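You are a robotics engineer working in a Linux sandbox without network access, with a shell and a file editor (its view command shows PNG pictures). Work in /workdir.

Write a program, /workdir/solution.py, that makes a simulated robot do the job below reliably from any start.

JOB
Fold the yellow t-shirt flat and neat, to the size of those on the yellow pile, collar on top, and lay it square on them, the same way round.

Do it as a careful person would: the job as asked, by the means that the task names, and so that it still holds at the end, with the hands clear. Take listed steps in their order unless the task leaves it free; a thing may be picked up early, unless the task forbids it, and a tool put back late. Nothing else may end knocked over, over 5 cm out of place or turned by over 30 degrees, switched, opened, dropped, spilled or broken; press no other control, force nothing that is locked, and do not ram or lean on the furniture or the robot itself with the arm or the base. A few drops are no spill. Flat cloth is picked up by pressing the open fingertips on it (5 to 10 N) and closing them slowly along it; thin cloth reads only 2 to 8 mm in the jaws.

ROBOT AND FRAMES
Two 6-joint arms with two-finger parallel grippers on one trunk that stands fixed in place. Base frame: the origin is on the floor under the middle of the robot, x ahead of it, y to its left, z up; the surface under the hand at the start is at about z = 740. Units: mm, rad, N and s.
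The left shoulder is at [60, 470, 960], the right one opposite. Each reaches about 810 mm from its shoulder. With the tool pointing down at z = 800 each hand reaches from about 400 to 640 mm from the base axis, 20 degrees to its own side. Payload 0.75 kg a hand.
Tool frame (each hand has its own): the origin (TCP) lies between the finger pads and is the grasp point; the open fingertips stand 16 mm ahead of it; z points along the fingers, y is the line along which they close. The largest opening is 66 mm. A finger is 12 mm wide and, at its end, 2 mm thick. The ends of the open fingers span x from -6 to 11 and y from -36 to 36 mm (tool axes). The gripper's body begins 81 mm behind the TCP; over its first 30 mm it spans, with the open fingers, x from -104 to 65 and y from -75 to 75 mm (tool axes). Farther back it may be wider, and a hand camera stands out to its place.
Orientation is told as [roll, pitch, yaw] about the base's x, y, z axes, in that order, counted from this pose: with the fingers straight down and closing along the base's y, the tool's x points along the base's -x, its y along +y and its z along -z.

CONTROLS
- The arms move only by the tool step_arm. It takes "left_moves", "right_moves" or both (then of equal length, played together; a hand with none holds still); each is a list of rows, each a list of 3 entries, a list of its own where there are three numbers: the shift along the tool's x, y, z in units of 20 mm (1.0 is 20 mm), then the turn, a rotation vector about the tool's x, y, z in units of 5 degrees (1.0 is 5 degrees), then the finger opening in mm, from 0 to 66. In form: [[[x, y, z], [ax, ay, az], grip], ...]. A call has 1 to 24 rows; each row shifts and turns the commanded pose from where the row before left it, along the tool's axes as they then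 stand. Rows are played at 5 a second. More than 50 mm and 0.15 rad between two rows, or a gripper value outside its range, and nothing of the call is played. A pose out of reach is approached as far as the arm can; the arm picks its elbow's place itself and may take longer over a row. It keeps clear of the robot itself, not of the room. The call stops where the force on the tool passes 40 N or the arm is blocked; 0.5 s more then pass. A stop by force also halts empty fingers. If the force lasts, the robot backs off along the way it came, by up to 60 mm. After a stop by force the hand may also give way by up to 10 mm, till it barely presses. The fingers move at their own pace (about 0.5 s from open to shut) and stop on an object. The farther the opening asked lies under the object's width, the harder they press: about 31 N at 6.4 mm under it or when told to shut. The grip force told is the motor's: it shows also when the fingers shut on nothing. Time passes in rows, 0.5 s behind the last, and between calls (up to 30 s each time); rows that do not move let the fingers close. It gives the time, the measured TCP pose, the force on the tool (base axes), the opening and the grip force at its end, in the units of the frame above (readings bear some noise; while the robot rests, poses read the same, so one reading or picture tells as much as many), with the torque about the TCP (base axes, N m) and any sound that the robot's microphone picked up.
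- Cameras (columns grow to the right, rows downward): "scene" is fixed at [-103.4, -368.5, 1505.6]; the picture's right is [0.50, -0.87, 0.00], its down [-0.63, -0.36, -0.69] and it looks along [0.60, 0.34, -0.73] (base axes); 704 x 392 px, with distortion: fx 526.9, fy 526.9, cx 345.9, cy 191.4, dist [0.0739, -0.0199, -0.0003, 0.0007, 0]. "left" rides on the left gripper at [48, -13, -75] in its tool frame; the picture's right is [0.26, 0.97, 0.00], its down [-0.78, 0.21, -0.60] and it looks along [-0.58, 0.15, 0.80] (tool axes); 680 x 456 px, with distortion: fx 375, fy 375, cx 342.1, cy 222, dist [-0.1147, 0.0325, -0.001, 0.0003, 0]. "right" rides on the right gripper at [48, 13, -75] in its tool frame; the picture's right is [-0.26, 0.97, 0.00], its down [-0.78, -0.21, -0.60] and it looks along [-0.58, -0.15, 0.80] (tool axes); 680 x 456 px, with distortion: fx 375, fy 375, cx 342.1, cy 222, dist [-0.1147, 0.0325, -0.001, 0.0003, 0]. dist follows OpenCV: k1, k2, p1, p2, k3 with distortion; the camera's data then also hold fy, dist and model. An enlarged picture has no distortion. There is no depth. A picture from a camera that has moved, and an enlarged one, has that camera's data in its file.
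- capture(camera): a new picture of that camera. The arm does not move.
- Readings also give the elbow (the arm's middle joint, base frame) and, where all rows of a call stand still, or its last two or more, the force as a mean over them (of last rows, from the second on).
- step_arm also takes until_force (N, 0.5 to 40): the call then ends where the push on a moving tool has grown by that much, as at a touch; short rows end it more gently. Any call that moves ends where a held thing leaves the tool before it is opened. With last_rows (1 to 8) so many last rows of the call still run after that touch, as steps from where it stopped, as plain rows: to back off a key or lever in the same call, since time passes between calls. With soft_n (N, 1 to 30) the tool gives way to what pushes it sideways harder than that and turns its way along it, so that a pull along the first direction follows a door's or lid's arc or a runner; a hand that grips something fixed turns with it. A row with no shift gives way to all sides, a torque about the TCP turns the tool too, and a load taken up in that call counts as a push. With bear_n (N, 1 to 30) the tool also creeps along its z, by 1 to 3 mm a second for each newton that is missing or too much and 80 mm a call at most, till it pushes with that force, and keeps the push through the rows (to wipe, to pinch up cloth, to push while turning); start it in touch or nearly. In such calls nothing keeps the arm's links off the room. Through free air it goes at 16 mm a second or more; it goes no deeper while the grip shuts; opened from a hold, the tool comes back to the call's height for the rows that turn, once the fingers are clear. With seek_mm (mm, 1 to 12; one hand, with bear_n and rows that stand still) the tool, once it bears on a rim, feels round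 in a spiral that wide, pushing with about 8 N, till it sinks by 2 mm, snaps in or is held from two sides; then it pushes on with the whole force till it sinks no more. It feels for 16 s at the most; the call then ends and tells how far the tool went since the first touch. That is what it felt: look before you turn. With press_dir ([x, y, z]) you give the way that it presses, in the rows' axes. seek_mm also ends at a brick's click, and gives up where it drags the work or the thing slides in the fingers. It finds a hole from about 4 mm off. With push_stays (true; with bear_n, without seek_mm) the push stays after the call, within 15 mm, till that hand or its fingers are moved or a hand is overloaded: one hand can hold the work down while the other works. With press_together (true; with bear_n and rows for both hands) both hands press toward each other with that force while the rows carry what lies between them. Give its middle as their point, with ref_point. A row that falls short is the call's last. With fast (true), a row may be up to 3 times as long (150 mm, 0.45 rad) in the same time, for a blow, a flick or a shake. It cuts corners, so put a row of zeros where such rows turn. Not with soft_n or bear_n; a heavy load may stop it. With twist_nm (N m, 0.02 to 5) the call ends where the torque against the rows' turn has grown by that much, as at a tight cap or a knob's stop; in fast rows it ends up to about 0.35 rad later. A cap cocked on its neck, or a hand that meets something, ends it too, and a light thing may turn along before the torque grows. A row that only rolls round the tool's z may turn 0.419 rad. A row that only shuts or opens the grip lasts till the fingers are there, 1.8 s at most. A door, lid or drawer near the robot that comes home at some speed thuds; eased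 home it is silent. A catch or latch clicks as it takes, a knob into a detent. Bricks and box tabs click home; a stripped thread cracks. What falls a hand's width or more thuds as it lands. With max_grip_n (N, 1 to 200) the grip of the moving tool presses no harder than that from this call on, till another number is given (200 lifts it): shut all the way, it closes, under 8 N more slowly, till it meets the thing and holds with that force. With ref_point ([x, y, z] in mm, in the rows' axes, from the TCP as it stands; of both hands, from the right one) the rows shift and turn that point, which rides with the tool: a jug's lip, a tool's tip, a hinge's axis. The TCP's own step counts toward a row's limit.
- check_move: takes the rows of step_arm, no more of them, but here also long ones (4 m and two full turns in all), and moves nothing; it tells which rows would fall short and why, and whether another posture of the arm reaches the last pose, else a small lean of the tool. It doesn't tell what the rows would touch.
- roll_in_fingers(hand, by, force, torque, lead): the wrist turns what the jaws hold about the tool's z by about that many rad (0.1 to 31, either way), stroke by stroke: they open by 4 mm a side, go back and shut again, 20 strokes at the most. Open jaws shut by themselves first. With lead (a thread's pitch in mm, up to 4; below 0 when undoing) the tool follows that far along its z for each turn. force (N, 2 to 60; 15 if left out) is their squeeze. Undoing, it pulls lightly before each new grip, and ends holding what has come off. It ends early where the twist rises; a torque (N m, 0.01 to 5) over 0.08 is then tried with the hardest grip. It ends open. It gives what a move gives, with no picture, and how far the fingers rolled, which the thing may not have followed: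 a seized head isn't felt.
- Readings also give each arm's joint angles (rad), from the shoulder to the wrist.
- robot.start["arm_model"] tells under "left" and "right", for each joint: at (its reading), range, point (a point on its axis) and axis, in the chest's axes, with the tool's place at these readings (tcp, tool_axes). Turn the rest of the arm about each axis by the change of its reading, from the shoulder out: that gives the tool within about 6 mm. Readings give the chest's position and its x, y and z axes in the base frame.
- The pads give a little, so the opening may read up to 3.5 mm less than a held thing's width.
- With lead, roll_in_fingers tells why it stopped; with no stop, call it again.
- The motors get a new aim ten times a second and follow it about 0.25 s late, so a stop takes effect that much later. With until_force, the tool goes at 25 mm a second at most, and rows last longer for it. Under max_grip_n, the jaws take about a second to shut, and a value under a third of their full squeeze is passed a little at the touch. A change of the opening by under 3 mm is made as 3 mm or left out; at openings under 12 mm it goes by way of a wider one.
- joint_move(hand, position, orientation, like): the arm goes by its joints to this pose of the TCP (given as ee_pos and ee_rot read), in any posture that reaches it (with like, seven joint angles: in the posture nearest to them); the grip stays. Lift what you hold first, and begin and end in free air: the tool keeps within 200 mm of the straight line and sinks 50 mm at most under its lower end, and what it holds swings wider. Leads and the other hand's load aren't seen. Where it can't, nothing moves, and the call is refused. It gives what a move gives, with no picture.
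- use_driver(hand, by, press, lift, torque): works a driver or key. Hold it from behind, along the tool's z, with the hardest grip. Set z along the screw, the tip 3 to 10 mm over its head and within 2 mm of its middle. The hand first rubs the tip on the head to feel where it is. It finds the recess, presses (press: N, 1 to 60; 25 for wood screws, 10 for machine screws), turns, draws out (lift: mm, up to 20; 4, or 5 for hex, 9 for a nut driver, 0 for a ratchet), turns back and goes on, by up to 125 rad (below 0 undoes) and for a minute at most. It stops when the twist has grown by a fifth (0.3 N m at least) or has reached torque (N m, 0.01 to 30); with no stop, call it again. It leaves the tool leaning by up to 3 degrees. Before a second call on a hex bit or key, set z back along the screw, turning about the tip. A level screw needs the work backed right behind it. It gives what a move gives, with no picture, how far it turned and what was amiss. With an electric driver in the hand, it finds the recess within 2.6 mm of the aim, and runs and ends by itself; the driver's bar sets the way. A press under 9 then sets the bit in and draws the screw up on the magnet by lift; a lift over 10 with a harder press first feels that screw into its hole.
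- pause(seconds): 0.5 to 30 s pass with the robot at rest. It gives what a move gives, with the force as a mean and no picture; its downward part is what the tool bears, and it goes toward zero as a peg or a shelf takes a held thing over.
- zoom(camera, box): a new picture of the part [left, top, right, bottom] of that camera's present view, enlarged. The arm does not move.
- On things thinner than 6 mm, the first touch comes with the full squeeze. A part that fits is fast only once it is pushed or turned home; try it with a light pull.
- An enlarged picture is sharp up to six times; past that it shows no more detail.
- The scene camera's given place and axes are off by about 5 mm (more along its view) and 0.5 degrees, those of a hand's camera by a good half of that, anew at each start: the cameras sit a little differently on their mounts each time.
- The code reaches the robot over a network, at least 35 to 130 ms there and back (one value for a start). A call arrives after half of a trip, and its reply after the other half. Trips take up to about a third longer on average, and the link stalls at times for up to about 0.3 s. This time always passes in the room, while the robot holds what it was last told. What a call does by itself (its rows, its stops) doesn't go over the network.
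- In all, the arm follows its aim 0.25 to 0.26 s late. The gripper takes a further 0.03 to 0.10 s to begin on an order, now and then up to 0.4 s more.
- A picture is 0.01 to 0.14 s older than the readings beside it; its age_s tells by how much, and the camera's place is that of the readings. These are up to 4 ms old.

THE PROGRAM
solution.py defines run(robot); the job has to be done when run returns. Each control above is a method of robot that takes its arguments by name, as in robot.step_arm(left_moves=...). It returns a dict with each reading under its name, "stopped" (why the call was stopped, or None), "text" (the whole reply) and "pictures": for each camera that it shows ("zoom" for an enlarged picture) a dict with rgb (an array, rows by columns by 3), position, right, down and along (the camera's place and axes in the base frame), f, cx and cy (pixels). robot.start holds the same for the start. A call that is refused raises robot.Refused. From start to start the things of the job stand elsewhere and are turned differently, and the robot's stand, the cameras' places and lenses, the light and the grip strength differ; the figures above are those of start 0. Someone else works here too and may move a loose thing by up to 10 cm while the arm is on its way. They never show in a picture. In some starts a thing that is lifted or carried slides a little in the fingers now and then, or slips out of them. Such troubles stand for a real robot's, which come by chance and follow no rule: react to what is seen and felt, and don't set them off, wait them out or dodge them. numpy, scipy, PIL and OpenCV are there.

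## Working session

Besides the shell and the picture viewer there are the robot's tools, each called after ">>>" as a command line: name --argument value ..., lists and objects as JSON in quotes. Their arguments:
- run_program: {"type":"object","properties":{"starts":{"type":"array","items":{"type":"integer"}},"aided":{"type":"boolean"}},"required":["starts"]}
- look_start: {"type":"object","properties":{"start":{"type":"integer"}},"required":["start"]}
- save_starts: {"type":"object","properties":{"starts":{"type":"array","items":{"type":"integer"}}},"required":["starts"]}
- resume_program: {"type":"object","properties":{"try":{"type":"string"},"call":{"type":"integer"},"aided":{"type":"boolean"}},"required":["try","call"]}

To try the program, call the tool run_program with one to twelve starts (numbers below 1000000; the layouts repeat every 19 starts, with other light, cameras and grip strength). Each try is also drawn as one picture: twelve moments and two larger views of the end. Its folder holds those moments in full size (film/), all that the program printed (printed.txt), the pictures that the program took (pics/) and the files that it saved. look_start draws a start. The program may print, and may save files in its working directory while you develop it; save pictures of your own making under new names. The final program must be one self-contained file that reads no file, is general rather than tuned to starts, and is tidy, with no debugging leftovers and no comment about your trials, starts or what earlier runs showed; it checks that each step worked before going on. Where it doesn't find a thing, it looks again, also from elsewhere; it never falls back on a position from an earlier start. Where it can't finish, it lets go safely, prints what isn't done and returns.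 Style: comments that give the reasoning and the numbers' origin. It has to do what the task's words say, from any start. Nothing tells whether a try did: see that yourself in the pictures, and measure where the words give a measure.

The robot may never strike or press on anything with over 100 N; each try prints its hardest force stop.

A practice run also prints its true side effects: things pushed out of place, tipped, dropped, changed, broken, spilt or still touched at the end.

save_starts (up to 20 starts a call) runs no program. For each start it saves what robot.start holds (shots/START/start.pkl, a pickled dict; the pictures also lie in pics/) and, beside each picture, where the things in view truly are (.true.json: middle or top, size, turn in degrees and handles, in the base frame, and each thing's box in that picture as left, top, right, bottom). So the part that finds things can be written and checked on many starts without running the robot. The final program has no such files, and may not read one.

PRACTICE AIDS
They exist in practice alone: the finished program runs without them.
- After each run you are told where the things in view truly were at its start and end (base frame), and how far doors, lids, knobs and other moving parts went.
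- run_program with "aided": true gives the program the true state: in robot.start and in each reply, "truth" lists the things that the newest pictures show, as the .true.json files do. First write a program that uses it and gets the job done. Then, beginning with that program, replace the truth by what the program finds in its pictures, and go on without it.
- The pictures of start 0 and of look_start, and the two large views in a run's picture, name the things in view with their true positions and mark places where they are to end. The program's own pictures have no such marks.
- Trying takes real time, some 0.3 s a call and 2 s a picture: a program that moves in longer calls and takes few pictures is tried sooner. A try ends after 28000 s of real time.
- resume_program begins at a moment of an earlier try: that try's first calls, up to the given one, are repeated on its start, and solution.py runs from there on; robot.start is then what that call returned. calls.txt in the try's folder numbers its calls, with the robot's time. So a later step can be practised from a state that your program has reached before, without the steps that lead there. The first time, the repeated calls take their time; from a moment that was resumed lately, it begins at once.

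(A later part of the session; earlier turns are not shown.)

```bash
cd /workdir; cat dev/dbg.py dev/which.py dev/common.py dev/e3.py dev/g2.py dev/g4.py dev/g5.py dev/state.py dev/show.py dev/st.py mk.sh
```

```text
# ---- development only
import pickle, time, traceback
LOGF=None
def log(*a):
    global LOGF
    if LOGF is None: LOGF=open('log.txt','w')
    with np.printoptions(precision=1,suppress=True,legacy='1.25'): print(*a,file=LOGF,flush=True)
class Spy:
    def __init__(s,robot):
        s.r=robot; s.start=robot.start; s.Refused=robot.Refused; s.t0=time.time(); s.truth=None; s.pile=None; s.motion=None; s.note(robot.start); s.n=0
        if 'arm_model' not in s.start:
            s.start=dict(robot.pause(seconds=0.5) if 'left_ee_pos' not in s.start else s.start)
            s.start['arm_model']={h:{'point':[[60,470*g,0]]*3+[[60,470*g,305.9]]*2+[[360,470*g,305.9]]*2,'tcp':[559.8,470*g,305.9]} for h,g in(('left',1),('right',-1))}
    def note(s,r):
        for t in r.get('truth') or []:
            if t['name']=='yellow t-shirt': s.truth=t
            if t['name'].startswith('folded'): s.pile=t
    def __getattr__(s,name):
        def f(**k):
            s.n+=1
            try: r=getattr(s.r,name)(**k)
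            except s.Refused as e: log(f'  #{s.n} REFUSED',e); raise
            s.note(r)
            if 'left_ee_pos' in r:
                s.last=r; txt=f"  #{s.n} rows {len(k.get('left_moves',[]))} t {r['t']} real {time.time()-s.t0:.0f}"
                for a in s.motion.arms if s.motion else []:
                    a.read(r); e=a.motors[0]-a.sent[0]
                    txt+=' | %s at %s err %s F %s w %s'%(a.name[0],a.actual[0].round().astype(int),e.round().astype(int),np.round(r[a.name+'_force']).astype(int),a.width)
                log(txt)
                for l in r['text'].split('\n'):
                    if l and not l.startswith(('t:','left_','right_','chest','left joints allow','right joints allow')): log('     >',l)
            return r
        return f
    def tell(s,tag=''):
        if s.truth: log('TRUTH',tag,{k:v for k,v in s.truth.items() if k not in('name','box')})
def mosaic(views,height=3.0,low=(120,-700),high=(820,320),cell=1.0,centre=None):
    pts=grid(low,high,cell,TABLE_Z); pts[...,2]+=height; acc=np.zeros(pts.shape,np.float32); W=np.zeros(pts.shape[:2],np.float32)
    for v in views:
        y,r,t=v.colours(); m=cv2.morphologyEx(np.uint8(y|r|t),cv2.MORPH_CLOSE,np.ones((25,25)))
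        m[[0,-1]]=0; m[:,[0,-1]]=0
        px=v.pixels(pts); w=cv2.remap(np.minimum(cv2.distanceTransform(m,cv2.DIST_L2,3),25)/25+0.02,px,None,1)**4
        d=np.float32(v.position-pts); w=w*(d[...,2]/np.linalg.norm(d,axis=-1))**12*(1 if v.arm else 0.02)
        acc+=w[...,None]*cv2.remap(v.rgb,px,None,1); W+=w
    return np.uint8(acc/np.maximum(W,1e-20)[...,None])
NSAVE=[0]; LAST={}
PX=lambda p:np.int32(np.round((np.asarray(p,float)[...,:2]-[120,-700])[...,::-1]))
def save_top(top,tag,lines=(),dots=(),height=3.0,relief=None):
    NSAVE[0]+=1; LAST['name']=f'top{NSAVE[0]:02d}_{tag}.jpg'; LAST['im']=np.ascontiguousarray(mosaic(top.views,height)[...,::-1])
    draw(lines,dots); dump_views(top.views,f'views{NSAVE[0]:02d}')
    if relief is not None:
        im=cv2.applyColorMap(np.uint8(np.clip((relief+5)/55,0,1)*255),cv2.COLORMAP_TURBO); im[relief==0]=200
        cv2.imwrite(f'rel{NSAVE[0]:02d}.jpg',cv2.resize(im,None,fx=2,fy=2)[40:740,40:1060][::-1,::-1])
def draw(lines=(),dots=(),colour=(255,0,0),closed=True,thick=1):
    if not LAST: return
    for l in lines: cv2.polylines(LAST['im'],[PX(l)],closed,colour,thick)
    for d in dots: cv2.circle(LAST['im'],tuple(PX(d).tolist()),4,(255,0,255),-1)
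    cv2.imwrite(LAST['name'],LAST['im'][::-1,::-1],[1,92])
def dump_views(views,name):
    pickle.dump([dict({k:x for k,x in v.__dict__.items() if k not in('masks',)},arm=v.arm.name if v.arm else None,rgb=cv2.imencode('.jpg',v.rgb,[1,97])[1]) for v in views],open(name+'.pkl','wb'))
_move=Worker.move_cloth
def _m(self,arms,grabs,way,*a,**k):
    log('MOVE',[x.name for x in arms],[(g.spot,np.degrees(heading(g.closing)).round()) for g in grabs],'to',np.array(way[-1].tips).round().tolist())
    draw([[g.spot-g.opening/2*unit(g.closing),g.spot+g.opening/2*unit(g.closing)] for g in grabs],colour=(0,120,0),thick=2)
    return _move(self,arms,grabs,way,*a,**k)
Worker.move_cloth=_m
_plan=Motion.plan
def _p(self,arms,closings,stations):
    t=time.process_time(); poses,cost=_plan(self,arms,closings,stations)
    log('  plan cost %.2f cpu %.1f'%(cost,time.process_time()-t),[(a.name[0],'off',np.degrees(wrap(heading(poses[0][a][1][:,1])-heading(c),np.pi)).round(),'z0',poses[0][a][1][:2,2],'z1',poses[-1][a][1][:2,2]) for a,c in zip(arms,closings)])
    return poses,cost
Motion.plan=_p
FILM=[0,0]
_play=Motion.play
def _pl(self,rows,fast=False):
    if not FILM[0] or len(rows)<10 or not any(g==0 for _,g in rows[0].values()): return _play(self,rows,fast)
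    for i in range(0,len(rows),FILM[0]):
        _play(self,rows[i:i+FILM[0]],fast); snap(self)
def snap(M):
    p=M.robot.capture(camera='scene')['pictures']['scene']; FILM[1]+=1
    cv2.imwrite(f'snap{FILM[1]:02d}.jpg',np.ascontiguousarray(p['rgb'][...,::-1]))
Motion.play=_pl

def which(robot):
    d={-368.5: 0, -328.9: 1, -452.8: 2, -121.1: 3, -415.4: 4, -141.7: 5, 292.6: 6, -409.7: 7, -449.2: 8, -422.5: 9, -449.1: 10, 220.1: 11, 283.3: 12, -434.8: 13, -461.1: 14, 169.0: 15, 226.1: 16, -162.0: 17, -39.3: 18, 364.4: 19}
    y=robot.start['pictures']['scene']['position'][1]; return d[min(d,key=lambda k:abs(k-y))]
def shirt_mask(W,top):
    c=[m for m in pieces(top.cloth,8000) if -270<places(m)[:,1].mean()<W.room.left-20]
    return c[0]
def look(W,tag):
    top=W.look(); m=shirt_mask(W,top); H=top.relief(m)
    log('LOOK',NSAVE[0]+1,tag,'area',m.sum()*4,'red',(top.red&m).sum()*4,'H',np.percentile(H[m],[5,25,50,75,95]),'call',W.robot.n)
    save_top(top,tag,[outline(m)],W.robot.truth['own_corners'] if W.robot.truth else (),relief=H); W.robot.tell(tag)
    return top,m
def tip_grab(m,xy,depth=14):
    P=places(m); inward=unit(P[length(P-xy)<40].mean(0)-xy)
    return Grab(xy+inward*depth,across(inward))
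def strip_frame(S):
    w,V=np.linalg.eigh(np.cov(S.points.T)); up=V[:,1]*np.sign((S.red.mean(0)-S.centre)@V[:,1])
    S.up=up; S.axes=np.array([up,across(up)]); S.origin=S.centre+up*np.percentile((S.points-S.centre)@up,0.5)
def strip_axes(S,hint):
    r=cv2.minAreaRect(np.float32(S.points)); a=np.radians(r[2])
    up=max((direction(a+k*np.pi/2) for k in range(4)),key=lambda d:d@hint)
    S.up=up; S.axes=np.array([up,across(up)]); S.origin=S.rim(np.array(r[0]),-up)
    log('RECT',np.array(r[0]),np.ptp(S.points@S.axes.T,axis=0),np.degrees(heading(up)).round())
def main(robot,f):
    robot=Spy(robot); W=Worker(robot); robot.motion=W.motion; restore(W)
    try: f(W)
    except Exception as e: log(traceback.format_exc()); print(repr(e)[:100])
def side_axes(h,th,flip):
    return tool_axes(h-flip*np.pi/2,0.0,flip*th)
def pile_look(W,tag='pile'):
    R=W.right; W.motion.swing({W.left:W.left.rest})
    top=TopView(W.views_from([{R:(500,-330,520)},{R:(470,-450,520)},{R:(400,-360,520)}]),60)
    c=[m for m in pieces(top.cloth,8000) if places(m)[:,1].mean()<-270]; H=top.relief(c[0])
    log('PILE H',np.percentile(H[c[0]],[5,25,50,75,95]),cv2.minAreaRect(np.float32(places(c[0]))))
    save_top(top,tag,[],W.robot.truth['own_corners'] if W.robot.truth else (),height=65,relief=(H-42)*(H!=0)); W.robot.tell(tag)
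def side_snap(W):
    p=W.robot.capture(camera='left')['pictures']['left']; FILM[1]+=1
    cv2.imwrite(f'snap{FILM[1]:02d}.jpg',np.ascontiguousarray(p['rgb'][70:340,125:555,::-1]))
def check(W,arm,poses):
    for p in poses:
        q=arm.angles(p); log('  pose',p[0],np.degrees(q).round(),arm.allows(q),W.room.clearance(arm.balls(q)).round())
WATCH=(above((300,120),330),tool_axes(np.radians(-62)+np.pi,-1.75))

FOLD=88; WIDTH=180
def attempt(W,arms,options):
    for grabs,way in options:
        try: return W.move_cloth(arms,grabs,way)
        except Unreachable as e: log('  unreachable',e)
    raise Unreachable('no option')
def lay_ways(W,grabs,span,sense,H,end=None,care=0.6):
    d=grabs[0].spot-grabs[1].spot; rot=wrap(np.pi/2-heading(d)); near=max(295,W.room.near+40)
    for dx,dy in((0,0),(25,15),(50,30)):
        yl=min(W.room.left-68,span/2-40)-dy
        e,t=(610-dx,near) if sense>0 else (near+dy,600-dx)
        if end: e=end-sense*dy
        st=lambda x,h,**k:Station([(x,yl,h),(x,yl-span,h)],rot,**k)
        yield grabs,[Station([(*g.spot,100) for g in grabs]),st(e-sense*50,H),st(t,H,step=80),st(t+sense*120,110,step=70),st(e-sense*65,40),st(e,10,lean=(-sense*0.6,0),care=care,step=30)]
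def drag_out(W,S,g):
    x0=max(300,W.room.near+50); a0=heading(g.spot-S.centre); tw=wrap(np.radians(130)-a0)
    attempt(W,[W.right],[([g],[Station([(*g.spot,300)]),Station([(600,-210,470)],tw/2),Station([(x0/2+290,-40,210)],tw),Station([(x0,110,12)],tw)])])
def flatten(W,over):
    for i in range(7):
      try:
        top,m=look(W,'spread'); S=Shirt(top,m); q={s:S.openness(s) for s in(1,-1)}
        O=S.edge[::3]; D=length(O[:,None]-O); a,b=O[list(np.unravel_index(D.argmax(),D.shape))]
        log('  state',q,'area',round(S.area/FLAT_AREA,2),'print',round(S.print_share,2),'up',S.up,'diam',D.max().round())
        side=max(q,key=lambda s:q[s]+0.3*S.agreement([CUFF,SLEEVE,SHOULDER],s)); out=S.axes[1]*side
        if q[side]>0.7 and S.area>0.45*FLAT_AREA:
            draw([S.place(SHAPE)],colour=(0,0,255))
            if S.up[1]<-0.3: drag_out(W,S,tip_grab(m,S.corner(NECK,side,(1,0)))); continue
            hem=S.corner(HEM,side,(-1,1)); horn=S.corner(NECK,side,(1,0),25); sense=np.sign(-side)
            a=S.rim(horn+out*(FOLD-NECK[1]),S.up,18); b=S.rim(hem-out*(HEM[1]-FOLD),-S.up,14); base=np.percentile(S.heights[m],10)
            thick=[S.height_at(p)-base for p in(a,b)]; log('  thick',thick)
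            if S.print_share>0.6 and S.area>0.75*FLAT_AREA and max(thick)<9 and sense==(1 if over else -1):
                grabs=[Grab(a,out),Grab(b,out)]
                attempt(W,W.arms,lay_ways(W,grabs,length(a-b)+18,-1,335,care=1)); return
            grabs=[tip_grab(m,S.corner(SLEEVE,side,(0.4,1))),tip_grab(m,hem)]
            attempt(W,W.arms,lay_ways(W,grabs,length(grabs[0].spot-grabs[1].spot)+14,sense*(1 if S.print_share>0.15 else -1),390))
        elif D.max()>350:
            if (a-b)@(-0.3,1)<0: a,b=b,a
            grabs=[tip_grab(m,a),tip_grab(m,b)]; sense=-1 if len(S.red)<30 or (S.red.mean(0)-a)@across(b-a)>0 else 1
            attempt(W,W.arms,lay_ways(W,grabs,length(grabs[0].spot-grabs[1].spot)+12,sense,340))
        else: drag_out(W,S,tip_grab(m,S.edge[np.argmax(length(S.edge-S.centre)+0.3*S.edge[:,0])]))
      except Interrupted as e: log('INTERRUPTED',e)
    raise GiveUp('not flat')
def crease_frame(S):
    """frame from the near crease: origin at its hem end"""
    ys=np.linspace(*np.percentile(S.points[:,1],[8,88]),15); P=np.array([S.rim(np.array([400,y]),np.array([-1.,0])) for y in ys])
    k,c=np.polyfit(P[:,1],P[:,0],1); S.up=unit([k,1]); S.axes=np.array([S.up,across(S.up)]); out=-S.axes[1]
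    S.origin=S.rim(np.array([c,0])+out*WIDTH/2,-S.up); return out
def fold2_under(W):
    top,m=look(W,'one'); S=Shirt(top,m); out=crease_frame(S); p=S.origin+out*(WIDTH/2-6)
    grabs=[Grab(S.rim(p,S.up,18),out),Grab(S.rim(p,-S.up,14),out)]
    st=lambda v,h,**k:Station([(*(g.spot+v*out+s*9*S.up),h) for g,s in zip(grabs,(1,-1))],step=30,**k)
    W.move_cloth(W.arms,grabs,[st(-55,90),st(-150,160),st(-85,135),st(-38,65),st(-16,10,lean=-0.6*out,care=1)])
def fold2_over(W):
    top,m=look(W,'one'); S=Shirt(top,m); out=crease_frame(S)
    tip=S.corner(SLEEVE,-1,(0.2,1),60); g=tip_grab(m,tip,18)
    grabs=[Grab(g.spot,out),Grab(S.corner(HEM,-1,(-1,1))+14*S.up-13*out,out)]
    d=[(g.spot-S.origin)@out-WIDTH/2 for g in grabs]; log('d',d)
    st=lambda f,hf,**k:Station([(*(g.spot-f*(2*x-18)*out+s*4*S.up),14+hf*x) for g,x,s in zip(grabs,d,(1,-1))],step=25,**k)
    W.move_cloth(W.arms,grabs,[st(0.2,0.4),st(0.5,0.55),st(0.8,0.35),st(1,0,lean=0.8*out,care=1)])
def half(W,over):
    top,m=look(W,'strip'); S=Shirt(top,m); out=crease_frame(S)
    ends=[[S.rim(S.origin+u*S.up,out*s) for s in(1,-1)] for u in(30,120,210,290,360)]; log('widths',[length(a-b).round() for a,b in ends])
    mids=np.mean(ends,1); up=unit(mids[-1]-mids[0])
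    grabs=[Grab(S.rim(e-s*16*out,up,15),up) for e,s in zip(ends[-1],(1,-1))]
    mid=(grabs[0].spot+grabs[1].spot)/2; Ln=(mid-S.origin)@up; log('length',Ln)
    st=lambda s,h,**k:Station([(*(g.spot-s*up+k_*4*out),h) for g,k_ in zip(grabs,(1,-1))],step=30,**k)
    if over:
        s0=mid[1]-(W.room.left-35)
        way=[st(s0/2,130),st(s0,Ln-105),st(s0,Ln-175),st(s0+50,Ln-200),st(s0+125,110),st(s0+170,25,lean=0.8*up,care=1)]
    else:
        s0=mid[1]-210
        way=[st(s0/2,170),st(s0,Ln-65),st(s0+200,Ln-45),st(s0+390,Ln-75),st(s0+400,Ln-105),st(s0+400,Ln-175),st(s0+350,Ln-200),st(s0+275,110),st(s0+230,25,lean=-0.8*up,care=1)]
    FILM[0]=0 if not over else 6
    W.move_cloth(W.arms,grabs,way); FILM[0]=0
def start(W):
    top=W.look()
    c=np.median([places(m).mean(0) for v in top.views for m in pieces(TopView([v],30).cloth,5000) if -260<places(m)[:,1].mean()<150],axis=0)
    t=time.process_time(); q=W.calibrate(above(c,22),top.views); log('cal',c,q,time.process_time()-t,[(np.degrees(a.offset),a.mount[3:]) for a in W.arms])
    pickle.dump([(a.offset,a.mount) for a in W.arms],open('offsets.pkl','wb'))
    W.room.near,W.room.left=TopView(top.views).table_edges(); log(W.room)
def run(robot):
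    n=which(robot); robot=Spy(robot); W=Worker(robot); robot.motion=M=W.motion; L,R=W.arms
    try:
        start(W); over=n%3>0; log('variant',over)
        flatten(W,over)
        (fold2_over if over else fold2_under)(W)
        half(W,over)
        look(W,'packet')
    except Exception as e: log(traceback.format_exc()); print(repr(e)[:100])

def half(W):
    g=Grab(np.array([374.,148]),np.array([0,1.]),36); W.room.left=262
    W.move_cloth([W.left],[g],[Station([(378,208,10)],step=15)])
    top,m=look(W,'strip'); S=Shirt(top,m); strip_axes(S,np.array([0,1])); up=S.up; out=-S.axes[1]
    ends=[S.rim(S.origin+25*up,out*s) for s in(-1,1)]
    grabs=[Grab(S.rim(e-s*18*out,-up,15),out,36) for e,s in zip(ends,(-1,1))]
    mid=(grabs[0].spot+grabs[1].spot)/2; T=((S.points-mid)@up).max()-58; log('travel',T)
    st=lambda f,h,**k:Station([(*(g.spot+f*up+k_*5*out),h) for g,k_ in zip(grabs,(-1,1))],step=25,**k)
    FILM[0]=6
    for drag in (0,20,40,60):
        try:
            W.move_cloth(W.arms,grabs,[st(0.2*T-drag/3,90),st(0.5*T-drag*1.2,160+drag/2),st(0.78*T-drag,100),st(T-drag,28,lean=-0.8*up,care=1)]); break
        except Unreachable as e: log(e)
    FILM[0]=0
    look(W,'packet')
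def run(robot): main(robot,half)

def transfer(W):
    M=W.motion; L,R=W.arms; W.room.right=-610; rad=np.radians
    st=lambda p,h,tw=0:Station([(*p,h)],rad(tw),step=22)
    L.rest=WATCH; d=direction(rad(-50)); T=np.array([562,-347.])
    g=Grab(np.array([412.4,-184.2]),d,44)
    way=[st((440,-225),110),st((520,-310),130),st((620,-425),140,-5)]+[st(T+155*direction(rad(a)),140,a+50) for a in(-70,-90,-110,-130,-145)]+[st(T+160*direction(rad(-153)),115,-103),st((402,-429),60,-103)]
    FILM[0]=5; globals()['snap']=lambda M:side_snap(W)
    W.move_cloth([R],[g],way); FILM[0]=0; pile_look(W)
def run(robot): main(robot,transfer)

def flip(W):
    M=W.motion; L,R=W.arms; rad=np.radians
    grabs=[Grab(np.array([455.,62]),direction(rad(-46)),40),Grab(np.array([309.,54]),direction(rad(46)),40)]
    st=lambda y,h,**k:Station([(470,y,h),(316,y,h)],rad(-3),step=25,**k)
    FILM[0]=4
    W.move_cloth(W.arms,grabs,[st(-20,110),st(-130,225),st(-100,200),st(0,110),st(110,22,lean=(0,-0.5),care=0.5)]); FILM[0]=0
    look(W,'packet')
def run(robot): main(robot,flip)
import sys,pickle,re
r=sys.argv[1]; o=pickle.load(open(f'/workdir/runs/{r}/offsets.pkl','rb'))
room=re.findall(r'Room\(near=([\d.-]+), left=([\d.-]+), right=([\d.-]+)',open(f'/workdir/runs/{r}/log.txt').read())[-1]
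open('/workdir/dev/st.py','w').write(f'''
def restore(W):
    for a,(o,m) in zip(W.arms,{[(a.tolist(),b.tolist()) for a,b in o]}): a.offset=np.array(o); a.mount=np.array(m)
    W.room.near,W.room.left,W.room.right={",".join(room)}
    log(W.room); pickle.dump([(a.offset,a.mount) for a in W.arms],open('offsets.pkl','wb'))
''')
import sys,glob,os; sys.path.insert(0,'/workdir/dev')
from vis import *
# usage: show.py [RUN] : top views + reliefs on top, snaps below
r=sorted(glob.glob('/workdir/runs/%s*'%(sys.argv[1] if len(sys.argv)>1 else '')))[-1]
def lab(m,f): return cv2.putText(np.ascontiguousarray(m),os.path.basename(f)[:-4],(4,14),0,0.5,(0,0,255),1)
ims=[]
for f in sorted(glob.glob(r+'/top*.jpg'))[-3:]+sorted(glob.glob(r+'/rel*.jpg'))[-1:]:
    m=cv2.imread(f); pile='pile' in f or ('rel' in f and 'pile' in sorted(glob.glob(r+'/top*.jpg'))[-1])
    m=m[130:650,500:] if pile else m[100:660,80:640]
    ims.append(lab(cv2.resize(m,(400,400),interpolation=cv2.INTER_AREA),f))
out=[tile(ims+[np.zeros((400,400,3),np.uint8)]*(4-len(ims)),4)]
sn=[lab(cv2.resize(cv2.imread(f),(400,250),interpolation=cv2.INTER_AREA),f) for f in sorted(glob.glob(r+'/snap*.jpg'))]
if sn: out.append(tile(sn+[sn[0]*0]*(-len(sn)%4),4))
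cv2.imwrite('/workdir/pics/a.jpg',np.vstack(out),[1,92])
print(os.path.basename(r)); 
for l in open(r+'/log.txt'):
    if not l.startswith(('TRUTH','Room')) and not (l.count('w 65')+l.count('w 66')==2 and len(sys.argv)<3): print(l.rstrip()[:170])

def restore(W):
    for a,(o,m) in zip(W.arms,[([0.0029869623159955016, 0.006418279281076108, -0.0017149854713916452, -0.01606976499128311, -0.019701135017946802, -0.017315126697482666], [-0.0007688628461987644, 0.0019829932048053282, 0.000503114554152026, 0.08714114631005111, -2.7200287526700833, -0.9777965035247839]), ([-0.015342828543810626, 0.0038088254888161083, 0.0008454720706098358, 0.03189463803520471, -0.012588206269432219, 0.0296491597858628], [-0.003240057902724487, 0.002764895699944414, -0.00012590144363298371, 1.7909095394013586, 2.068383582440484, -0.7111304958526818])]): a.offset=np.array(o); a.mount=np.array(m)
    W.room.near,W.room.left,W.room.right=210.0,240.0,-580.0
    log(W.room); pickle.dump([(a.offset,a.mount) for a in W.arms],open('offsets.pkl','wb'))
#!/bin/sh
cd /workdir && cat src/*.py dev/dbg.py dev/which.py "$@" > solution.py
```

```bash
cd /workdir; cat dev/f1.py dev/f2.py dev/g1.py dev/g3.py dev/fake.py dev/off.py dev/tops.py; ls runs/012_start5 runs/022_start5
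```

```text
def run(robot):
    fake='Fake' in str(robot); robot=Spy(robot); W=Worker(robot); robot.motion=M=W.motion; L,R=W.arms; restore(W)
    try:
        top,m=look(W,'flat'); S=Shirt(top,m); draw([S.place(SHAPE)],colour=(0,0,255))
        us=(14,388); grabs=[Grab(S.place((u,98),-1),S.axes[1]) for u in us]; rot=wrap(-np.pi/2-heading(S.up))
        st=lambda x,h,**k:Station([(x,y,h) for y in(115,115-392)],rot,**k)
        W.move_cloth(W.arms,grabs,[Station([(*g.spot,100) for g in grabs]),st(420,330),st(600,330,step=80),st(480,110,step=70),st(380,40),st(315,10,lean=(0.6,0),care=1,step=30)])
        top,m=look(W,'side'); S=Shirt(top,m); draw([S.place(SHAPE)],colour=(0,0,255))
        if fake: S.origin=np.array([395,124.])
        grabs=[Grab(S.place((u,98)),S.axes[1]) for u in us]
        st=lambda v,h,**k:Station([(*S.place((u,v)),h) for u in (5,397)],step=30,**k)
        W.move_cloth(W.arms,grabs,[st(40,90),st(-60,165),st(10,140),st(60,65),st(82,10,lean=-0.6*S.axes[1],care=1)])
        look(W,'side')
        grabs=[Grab(S.place((192,76),side),S.up) for side in(-1,1)]
        st=lambda u,h,**k:Station([(*S.place((u,76),s),h) for s in(-1,1)],step=30,**k)
        W.move_cloth(W.arms,grabs,[st(250,120),st(340,215),st(290,195),st(230,90),st(190,16,lean=0.5*S.up,care=1)])
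        look(W,'half')
    except Exception: log(traceback.format_exc()); print(traceback.format_exc()[-200:])

def edge_at(S,u,side,inset):
    Q=(S.points-S.origin)@S.axes.T; v=Q[np.abs(Q[:,0]-u)<12,1]*side
    return S.place((u,v.max()-inset),side)
def run(robot):
    fake='Fake' in str(robot); robot=Spy(robot); W=Worker(robot); robot.motion=M=W.motion; L,R=W.arms
    if not fake: restore(W)
    try:
        top,m=look(W,'strip'); S=Shirt(top,m); strip_frame(S); draw([S.place(SHAPE)],colour=(0,0,255)); FILM[0]=5
        grabs=[Grab(edge_at(S,195,side,11),S.up) for side in(-1,1)]
        half=length(grabs[0].spot-grabs[1].spot)/2+3; mid=(grabs[0].spot+grabs[1].spot)/2
        rot=wrap(np.pi-heading(S.up))
        st=lambda c,h,tw,**k:Station([(*(c+s*half*across(direction(heading(S.up)+tw))),h) for s in(-1,1)],tw,step=30,**k)
        W.move_cloth(W.arms,grabs,[st(mid,255,0),st((290,-60),255,rot),st((330,-60),200,rot),st((440,-60),70,rot),st((550,-60),20,rot,lean=(-0.5,0),care=1)])
        top,m=look(W,'half')
        P=places(m); yc=(P[:,1].min()+P[:,1].max())/2; x=P[np.abs(P[:,1]-yc)<15,0].max()
        g=Grab(np.array([x-12,yc]),np.array([1.,0]),44)
        pc=np.array([462.,-498]); up=direction(np.radians(-109+90)); tw=wrap(heading(up)-np.pi)
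        W.room.right=-680
        at=lambda u,h,**k:Station([(*(pc+u*up),42+h)],tw,step=30,**k)
        W.move_cloth([R],[g],[Station([(x-100,yc,170)],step=30),Station([(x-170,yc,300)],step=30),at(112,255),at(105,215),at(30,150),at(-50,70),at(-100,20,lean=0.6*up,care=1)])
        top=TopView(W.views_from([{R:(470,-420,500)},{R:(470,-520,500)}]),55); save_top(top,'pile',height=55); robot.tell()
    except Exception: log(traceback.format_exc()); print(traceback.format_exc()[-200:])

def strip_axes(S,hint):
    r=cv2.minAreaRect(np.float32(S.points)); a=np.radians(r[2])
    up=max((direction(a+k*np.pi/2) for k in range(4)),key=lambda d:d@hint)
    S.up=up; S.axes=np.array([up,across(up)]); S.origin=S.rim(np.array(r[0]),-up)
def half(W):
    top,m=look(W,'strip'); S=Shirt(top,m); strip_axes(S,np.array([0,1])); up=S.up; out=-S.axes[1]
    ends=[S.rim(S.origin+360*up,out*s) for s in(1,-1)]
    grabs=[Grab(S.rim(e-s*20*out,up,17),unit(up+0.4*s*out),40) for e,s in zip(ends,(1,-1))]
    mid=(grabs[0].spot+grabs[1].spot)/2; Ln=(mid-S.origin)@up; log('length',Ln)
    st=lambda s,h,**k:Station([(*(g.spot-s*up+k_*3*out),h) for g,k_ in zip(grabs,(1,-1))],step=25,**k)
    s0=70
    way=[st(s0/2,120),st(s0,Ln-s0-95),st(s0+10,Ln-200),st(s0+60,Ln-215),st(s0+135,105),st(s0+190,28,lean=0.8*up,care=1)]
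    FILM[0]=4
    W.move_cloth(W.arms,grabs,way); FILM[0]=0
def run(robot):
    robot=Spy(robot); W=Worker(robot); robot.motion=W.motion; restore(W)
    try:
        half(W); look(W,'packet')
    except Exception as e: log(traceback.format_exc()); print(repr(e)[:100])

def transfer(W):
    M=W.motion; L,R=W.arms; W.room.right=-650; rad=np.radians
    edge=np.array([382.,37]); h0=rad(93); d=np.r_[direction(h0),0]; th=rad(55); flip=1
    n=d*np.cos(th)+UP*np.sin(th); A=side_axes(h0,th,flip)
    P=lambda s,z,o:(above(edge,z)+s*d+(o/2+2)*n,A)
    pc=np.array([522.,-367]); h1=rad(-13); up=direction(h1)
    at=lambda u,z,t:(above(pc+u*up,42+z),side_axes(h1,rad(t),-flip))
    way=[P(35,8,0),(above(edge+60*d[:2],120),side_axes(h0,rad(35),flip)),(above(edge+0*d[:2],250),side_axes(h0,rad(30),flip)),
         (above((500,-200),280),side_axes(rad(130),rad(0),flip)),at(105,215,15),at(70,165,10),at(-5,85,20),at(-70,16,45)]
    check(W,R,[P(-15,60,66)]+way)
    M.swing({R:P(-15,80,66),L:WATCH},{R:66})
    M.play([{R:(P(-15,z,66),66)} for z in(50,25)]); trim=R.aim[0]-R.actual[0]; f0=R.force[2]
    T=lambda p:(p[0]+trim,p[1])
    M.play([{R:(T(P(-15,z,66)),66)} for z in(12,4,0)])
    for _ in range(4):
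        if R.force[2]-f0>3: break
        trim=trim-2.5*UP; M.play([{R:(T(P(-15,0,66)),66)}])
    M.play([{R:(T(P(s,7,66)),66)} for s in np.linspace(-15,35,6)])
    M.play([{R:(T(P(35,7,o)),o)} for o in (55,44,33,22,11,0,0)])
    for a,b in zip(way,way[1:]):
        M.play(M.line({R:a},{R:b},0,30)); (side_snap(W) if b[0][1]<-100 else snap(M))
    W.let_go([R]); pile_look(W)
def run(robot): main(robot,transfer)
"""kinematic stand-in: plays rows exactly, shows one fixed top picture on the table plane"""
import numpy as np, cv2, pickle, json, sys, os
sys.path.insert(0,'/workdir/dev')
from scipy.spatial.transform import Rotation as Rot
import vis, lib0
class Fake:
    class Refused(Exception): pass
    def __init__(s,st=12,image=None):
        s.start=pickle.load(open(f'/workdir/shots/{st}/start.pkl','rb')); s.start['truth']=json.load(open(f'/workdir/shots/{st}/pics/000_scene.true.json'))['things']
        s.s=dict(s.start); s.pose={h:(np.array(s.s[h+'_ee_pos']),lib0.rpy(s.s[h+'_ee_rot'])) for h in lib0.HANDS}
        s.imgs=image or []; s.shut=False; s.img=s.imgs.pop(0) if image else vis.ortho(s.start['pictures']['scene'],750,(120,820),(-700,320),1,False)
        s.cam={}
        for h in lib0.HANDS:
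            p=s.start['pictures'][h]; t,R=s.pose[h]; s.cam[h]=(R.T@(p['position']-t),R.T@np.column_stack([p['right'],p['down'],p['along']]))
    def step_arm(s,fast=False,**k):
        f=3 if fast else 1
        for h in lib0.HANDS:
            rows=k.get(h+'_moves',[]); assert len(rows)<=24
            for sh,tw,g in rows:
                p,R=s.pose[h]; assert np.linalg.norm(sh)*20<=50*f and np.radians(np.linalg.norm(tw)*5)<=.15*f and 0<=g<=66
                s.pose[h]=(p+R@sh*20,R@Rot.from_rotvec(np.radians(tw)*5).as_matrix()); s.s[h+'_gripper_width']=max(g,3)
                q=lib0.joints(h,*s.pose[h])
                if q is not None and (q[1]>1.22 or q[4]>2.19 or abs(q[5])>3.05): print('LIMIT',h,q)
            s.s[h+'_ee_pos']=s.pose[h][0].tolist(); s.s[h+'_ee_rot']=Rot.from_matrix(s.pose[h][1]@lib0.DOWN).as_euler('xyz').tolist()
        shut=min(s.s[h+'_gripper_width'] for h in lib0.HANDS)<=3
        if s.shut and not shut and s.imgs: s.img=s.imgs.pop(0)
        s.shut=shut
        s.s['t']=round(s.s['t']+.2*len(rows)+.6,1); s.s['text']=''
        return dict(s.s)
    def pause(s,seconds): return dict(s.s)
    def capture(s,camera):
        p=dict(s.start['pictures'][camera])
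        if camera!='scene':
            t,R=s.pose[camera]; c=t+R@s.cam[camera][0]; A=R@s.cam[camera][1]; p.update(position=c,right=A[:,0],down=A[:,1],along=A[:,2])
            if not hasattr(s,'n'):
                uv=np.stack(np.meshgrid(np.arange(680.),np.arange(456.)),-1).reshape(-1,1,2)
                n=cv2.undistortPoints(uv,np.array([[p['f'],0,p['cx']],[0,p['f'],p['cy']],[0,0,1]]),p['dist']).reshape(456,680,2); s.n=np.dstack([n,np.ones((456,680))])
            d=s.n@A.T; P=c+d*((745-c[2])/np.minimum(d[...,2:],-1e-3))
            p['rgb']=cv2.remap(s.img,np.float32(319-P[...,1]),np.float32(819-P[...,0]),1)[...,::-1]
        return dict(stopped=None,text='',pictures={camera:p},truth=s.start['truth'])
if __name__=='__main__':
    os.makedirs('/tmp/fk',exist_ok=True); os.chdir('/tmp/fk'); os.system('rm -f /tmp/fk/*')
    sys.path.insert(0,'/workdir'); import solution
    solution.run(Fake(int(sys.argv[1]) if len(sys.argv)>1 else 12, [cv2.imread(os.path.join('/workdir',f)) for f in sys.argv[2:]]))
import sys,pickle,glob,os; sys.path.insert(0,'/workdir/dev')
exec(''.join(open(f).read() for f in sorted(glob.glob('/workdir/src/*.py'))+['/workdir/dev/dbg.py']))
from vis import tile
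def log(*a):
    with np.printoptions(precision=1,suppress=True): print(*a)
def load_views(f):
    out=[]
    for d in pickle.load(open(f,'rb')):
        v=View.__new__(View); v.__dict__.update(d); v.rgb=cv2.imdecode(d['rgb'],1); out.append(v)
    return out
import sys,glob,os; sys.path.insert(0,'/workdir/dev')
from vis import *
# usage: tops.py RUN [pattern] [cols] [width] [crop]
runs=sorted(glob.glob('/workdir/runs/%s*'%sys.argv[1]) if '_' not in sys.argv[1] else sum([glob.glob('/workdir/runs/'+a) for a in sys.argv[1].split(',')],[]),key=lambda r:(r.split('_')[0],len(r),r))
pat=sys.argv[2] if len(sys.argv)>2 else 'top*.jpg'
n=int(sys.argv[3]) if len(sys.argv)>3 else 0
W=int(sys.argv[4]) if len(sys.argv)>4 else 1800
crop=sys.argv[5] if len(sys.argv)>5 else 'w'
rows=[[f for p in pat.split(',') for f in sorted(glob.glob(r+'/'+p))] for r in runs]
cols=n or max(map(len,rows)); ims=[]
for r,fs in zip(runs,rows):
    for f in fs:
        m=cv2.imread(f)
        if m.shape[1]==1020: m={'w':m[20:680,40:700],'p':m[130:660,490:],'a':m}[crop]
        s=(W//cols)/m.shape[1]; m=cv2.resize(m,None,fx=s,fy=s,interpolation=cv2.INTER_AREA)
        ims.append(cv2.putText(m,r.split('start')[-1]+':'+os.path.basename(f)[:-4].replace('top',''),(4,14),0,0.5,(0,0,255),1))
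    if not n and ims: ims+=[ims[0]*0]*(cols-len(fs))
cv2.imwrite('/workdir/pics/a.jpg',tile(ims,cols),[1,90]); print(len(ims))
runs/012_start5:
calls.txt
film
film.png
log.txt
offsets.pkl
pics
printed.txt
rel01.jpg
rel02.jpg
rel03.jpg
rel04.jpg
rel05.jpg
rel06.jpg
rel07.jpg
rel08.jpg
solution.py
top01_spread.jpg
top02_spread.jpg
top03_spread.jpg
top04_spread.jpg
top05_spread.jpg
top06_spread.jpg
top07_one.jpg
top08_strip.jpg
views01.pkl
views02.pkl
views03.pkl
views04.pkl
views05.pkl
views06.pkl
views07.pkl
views08.pkl

runs/022_start5:
calls.txt
film
film.png
log.txt
offsets.pkl
pics
printed.txt
rel01.jpg
snap01.jpg
snap02.jpg
snap03.jpg
snap04.jpg
snap05.jpg
snap06.jpg
snap07.jpg
snap08.jpg
solution.py
top01_packet.jpg
views01.pkl
```

View /workdir/start0/pics/000_scene.png

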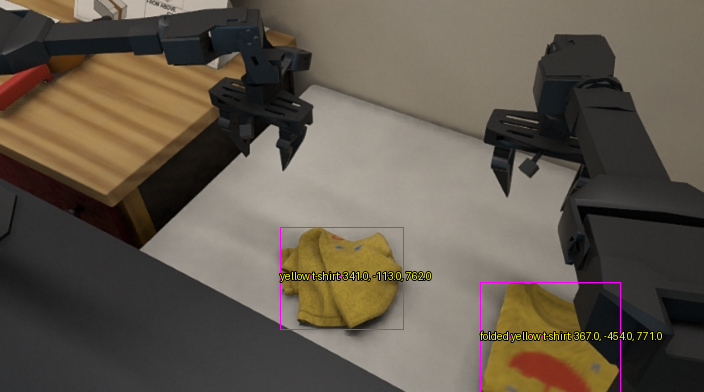

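```bash
cd /workdir; python3 dev/tops.py 012_start0,012_start5,012_start6,012_start13,012_start15 'top0[1-7]*.jpg' 0 1960 w
```

```text
35
```

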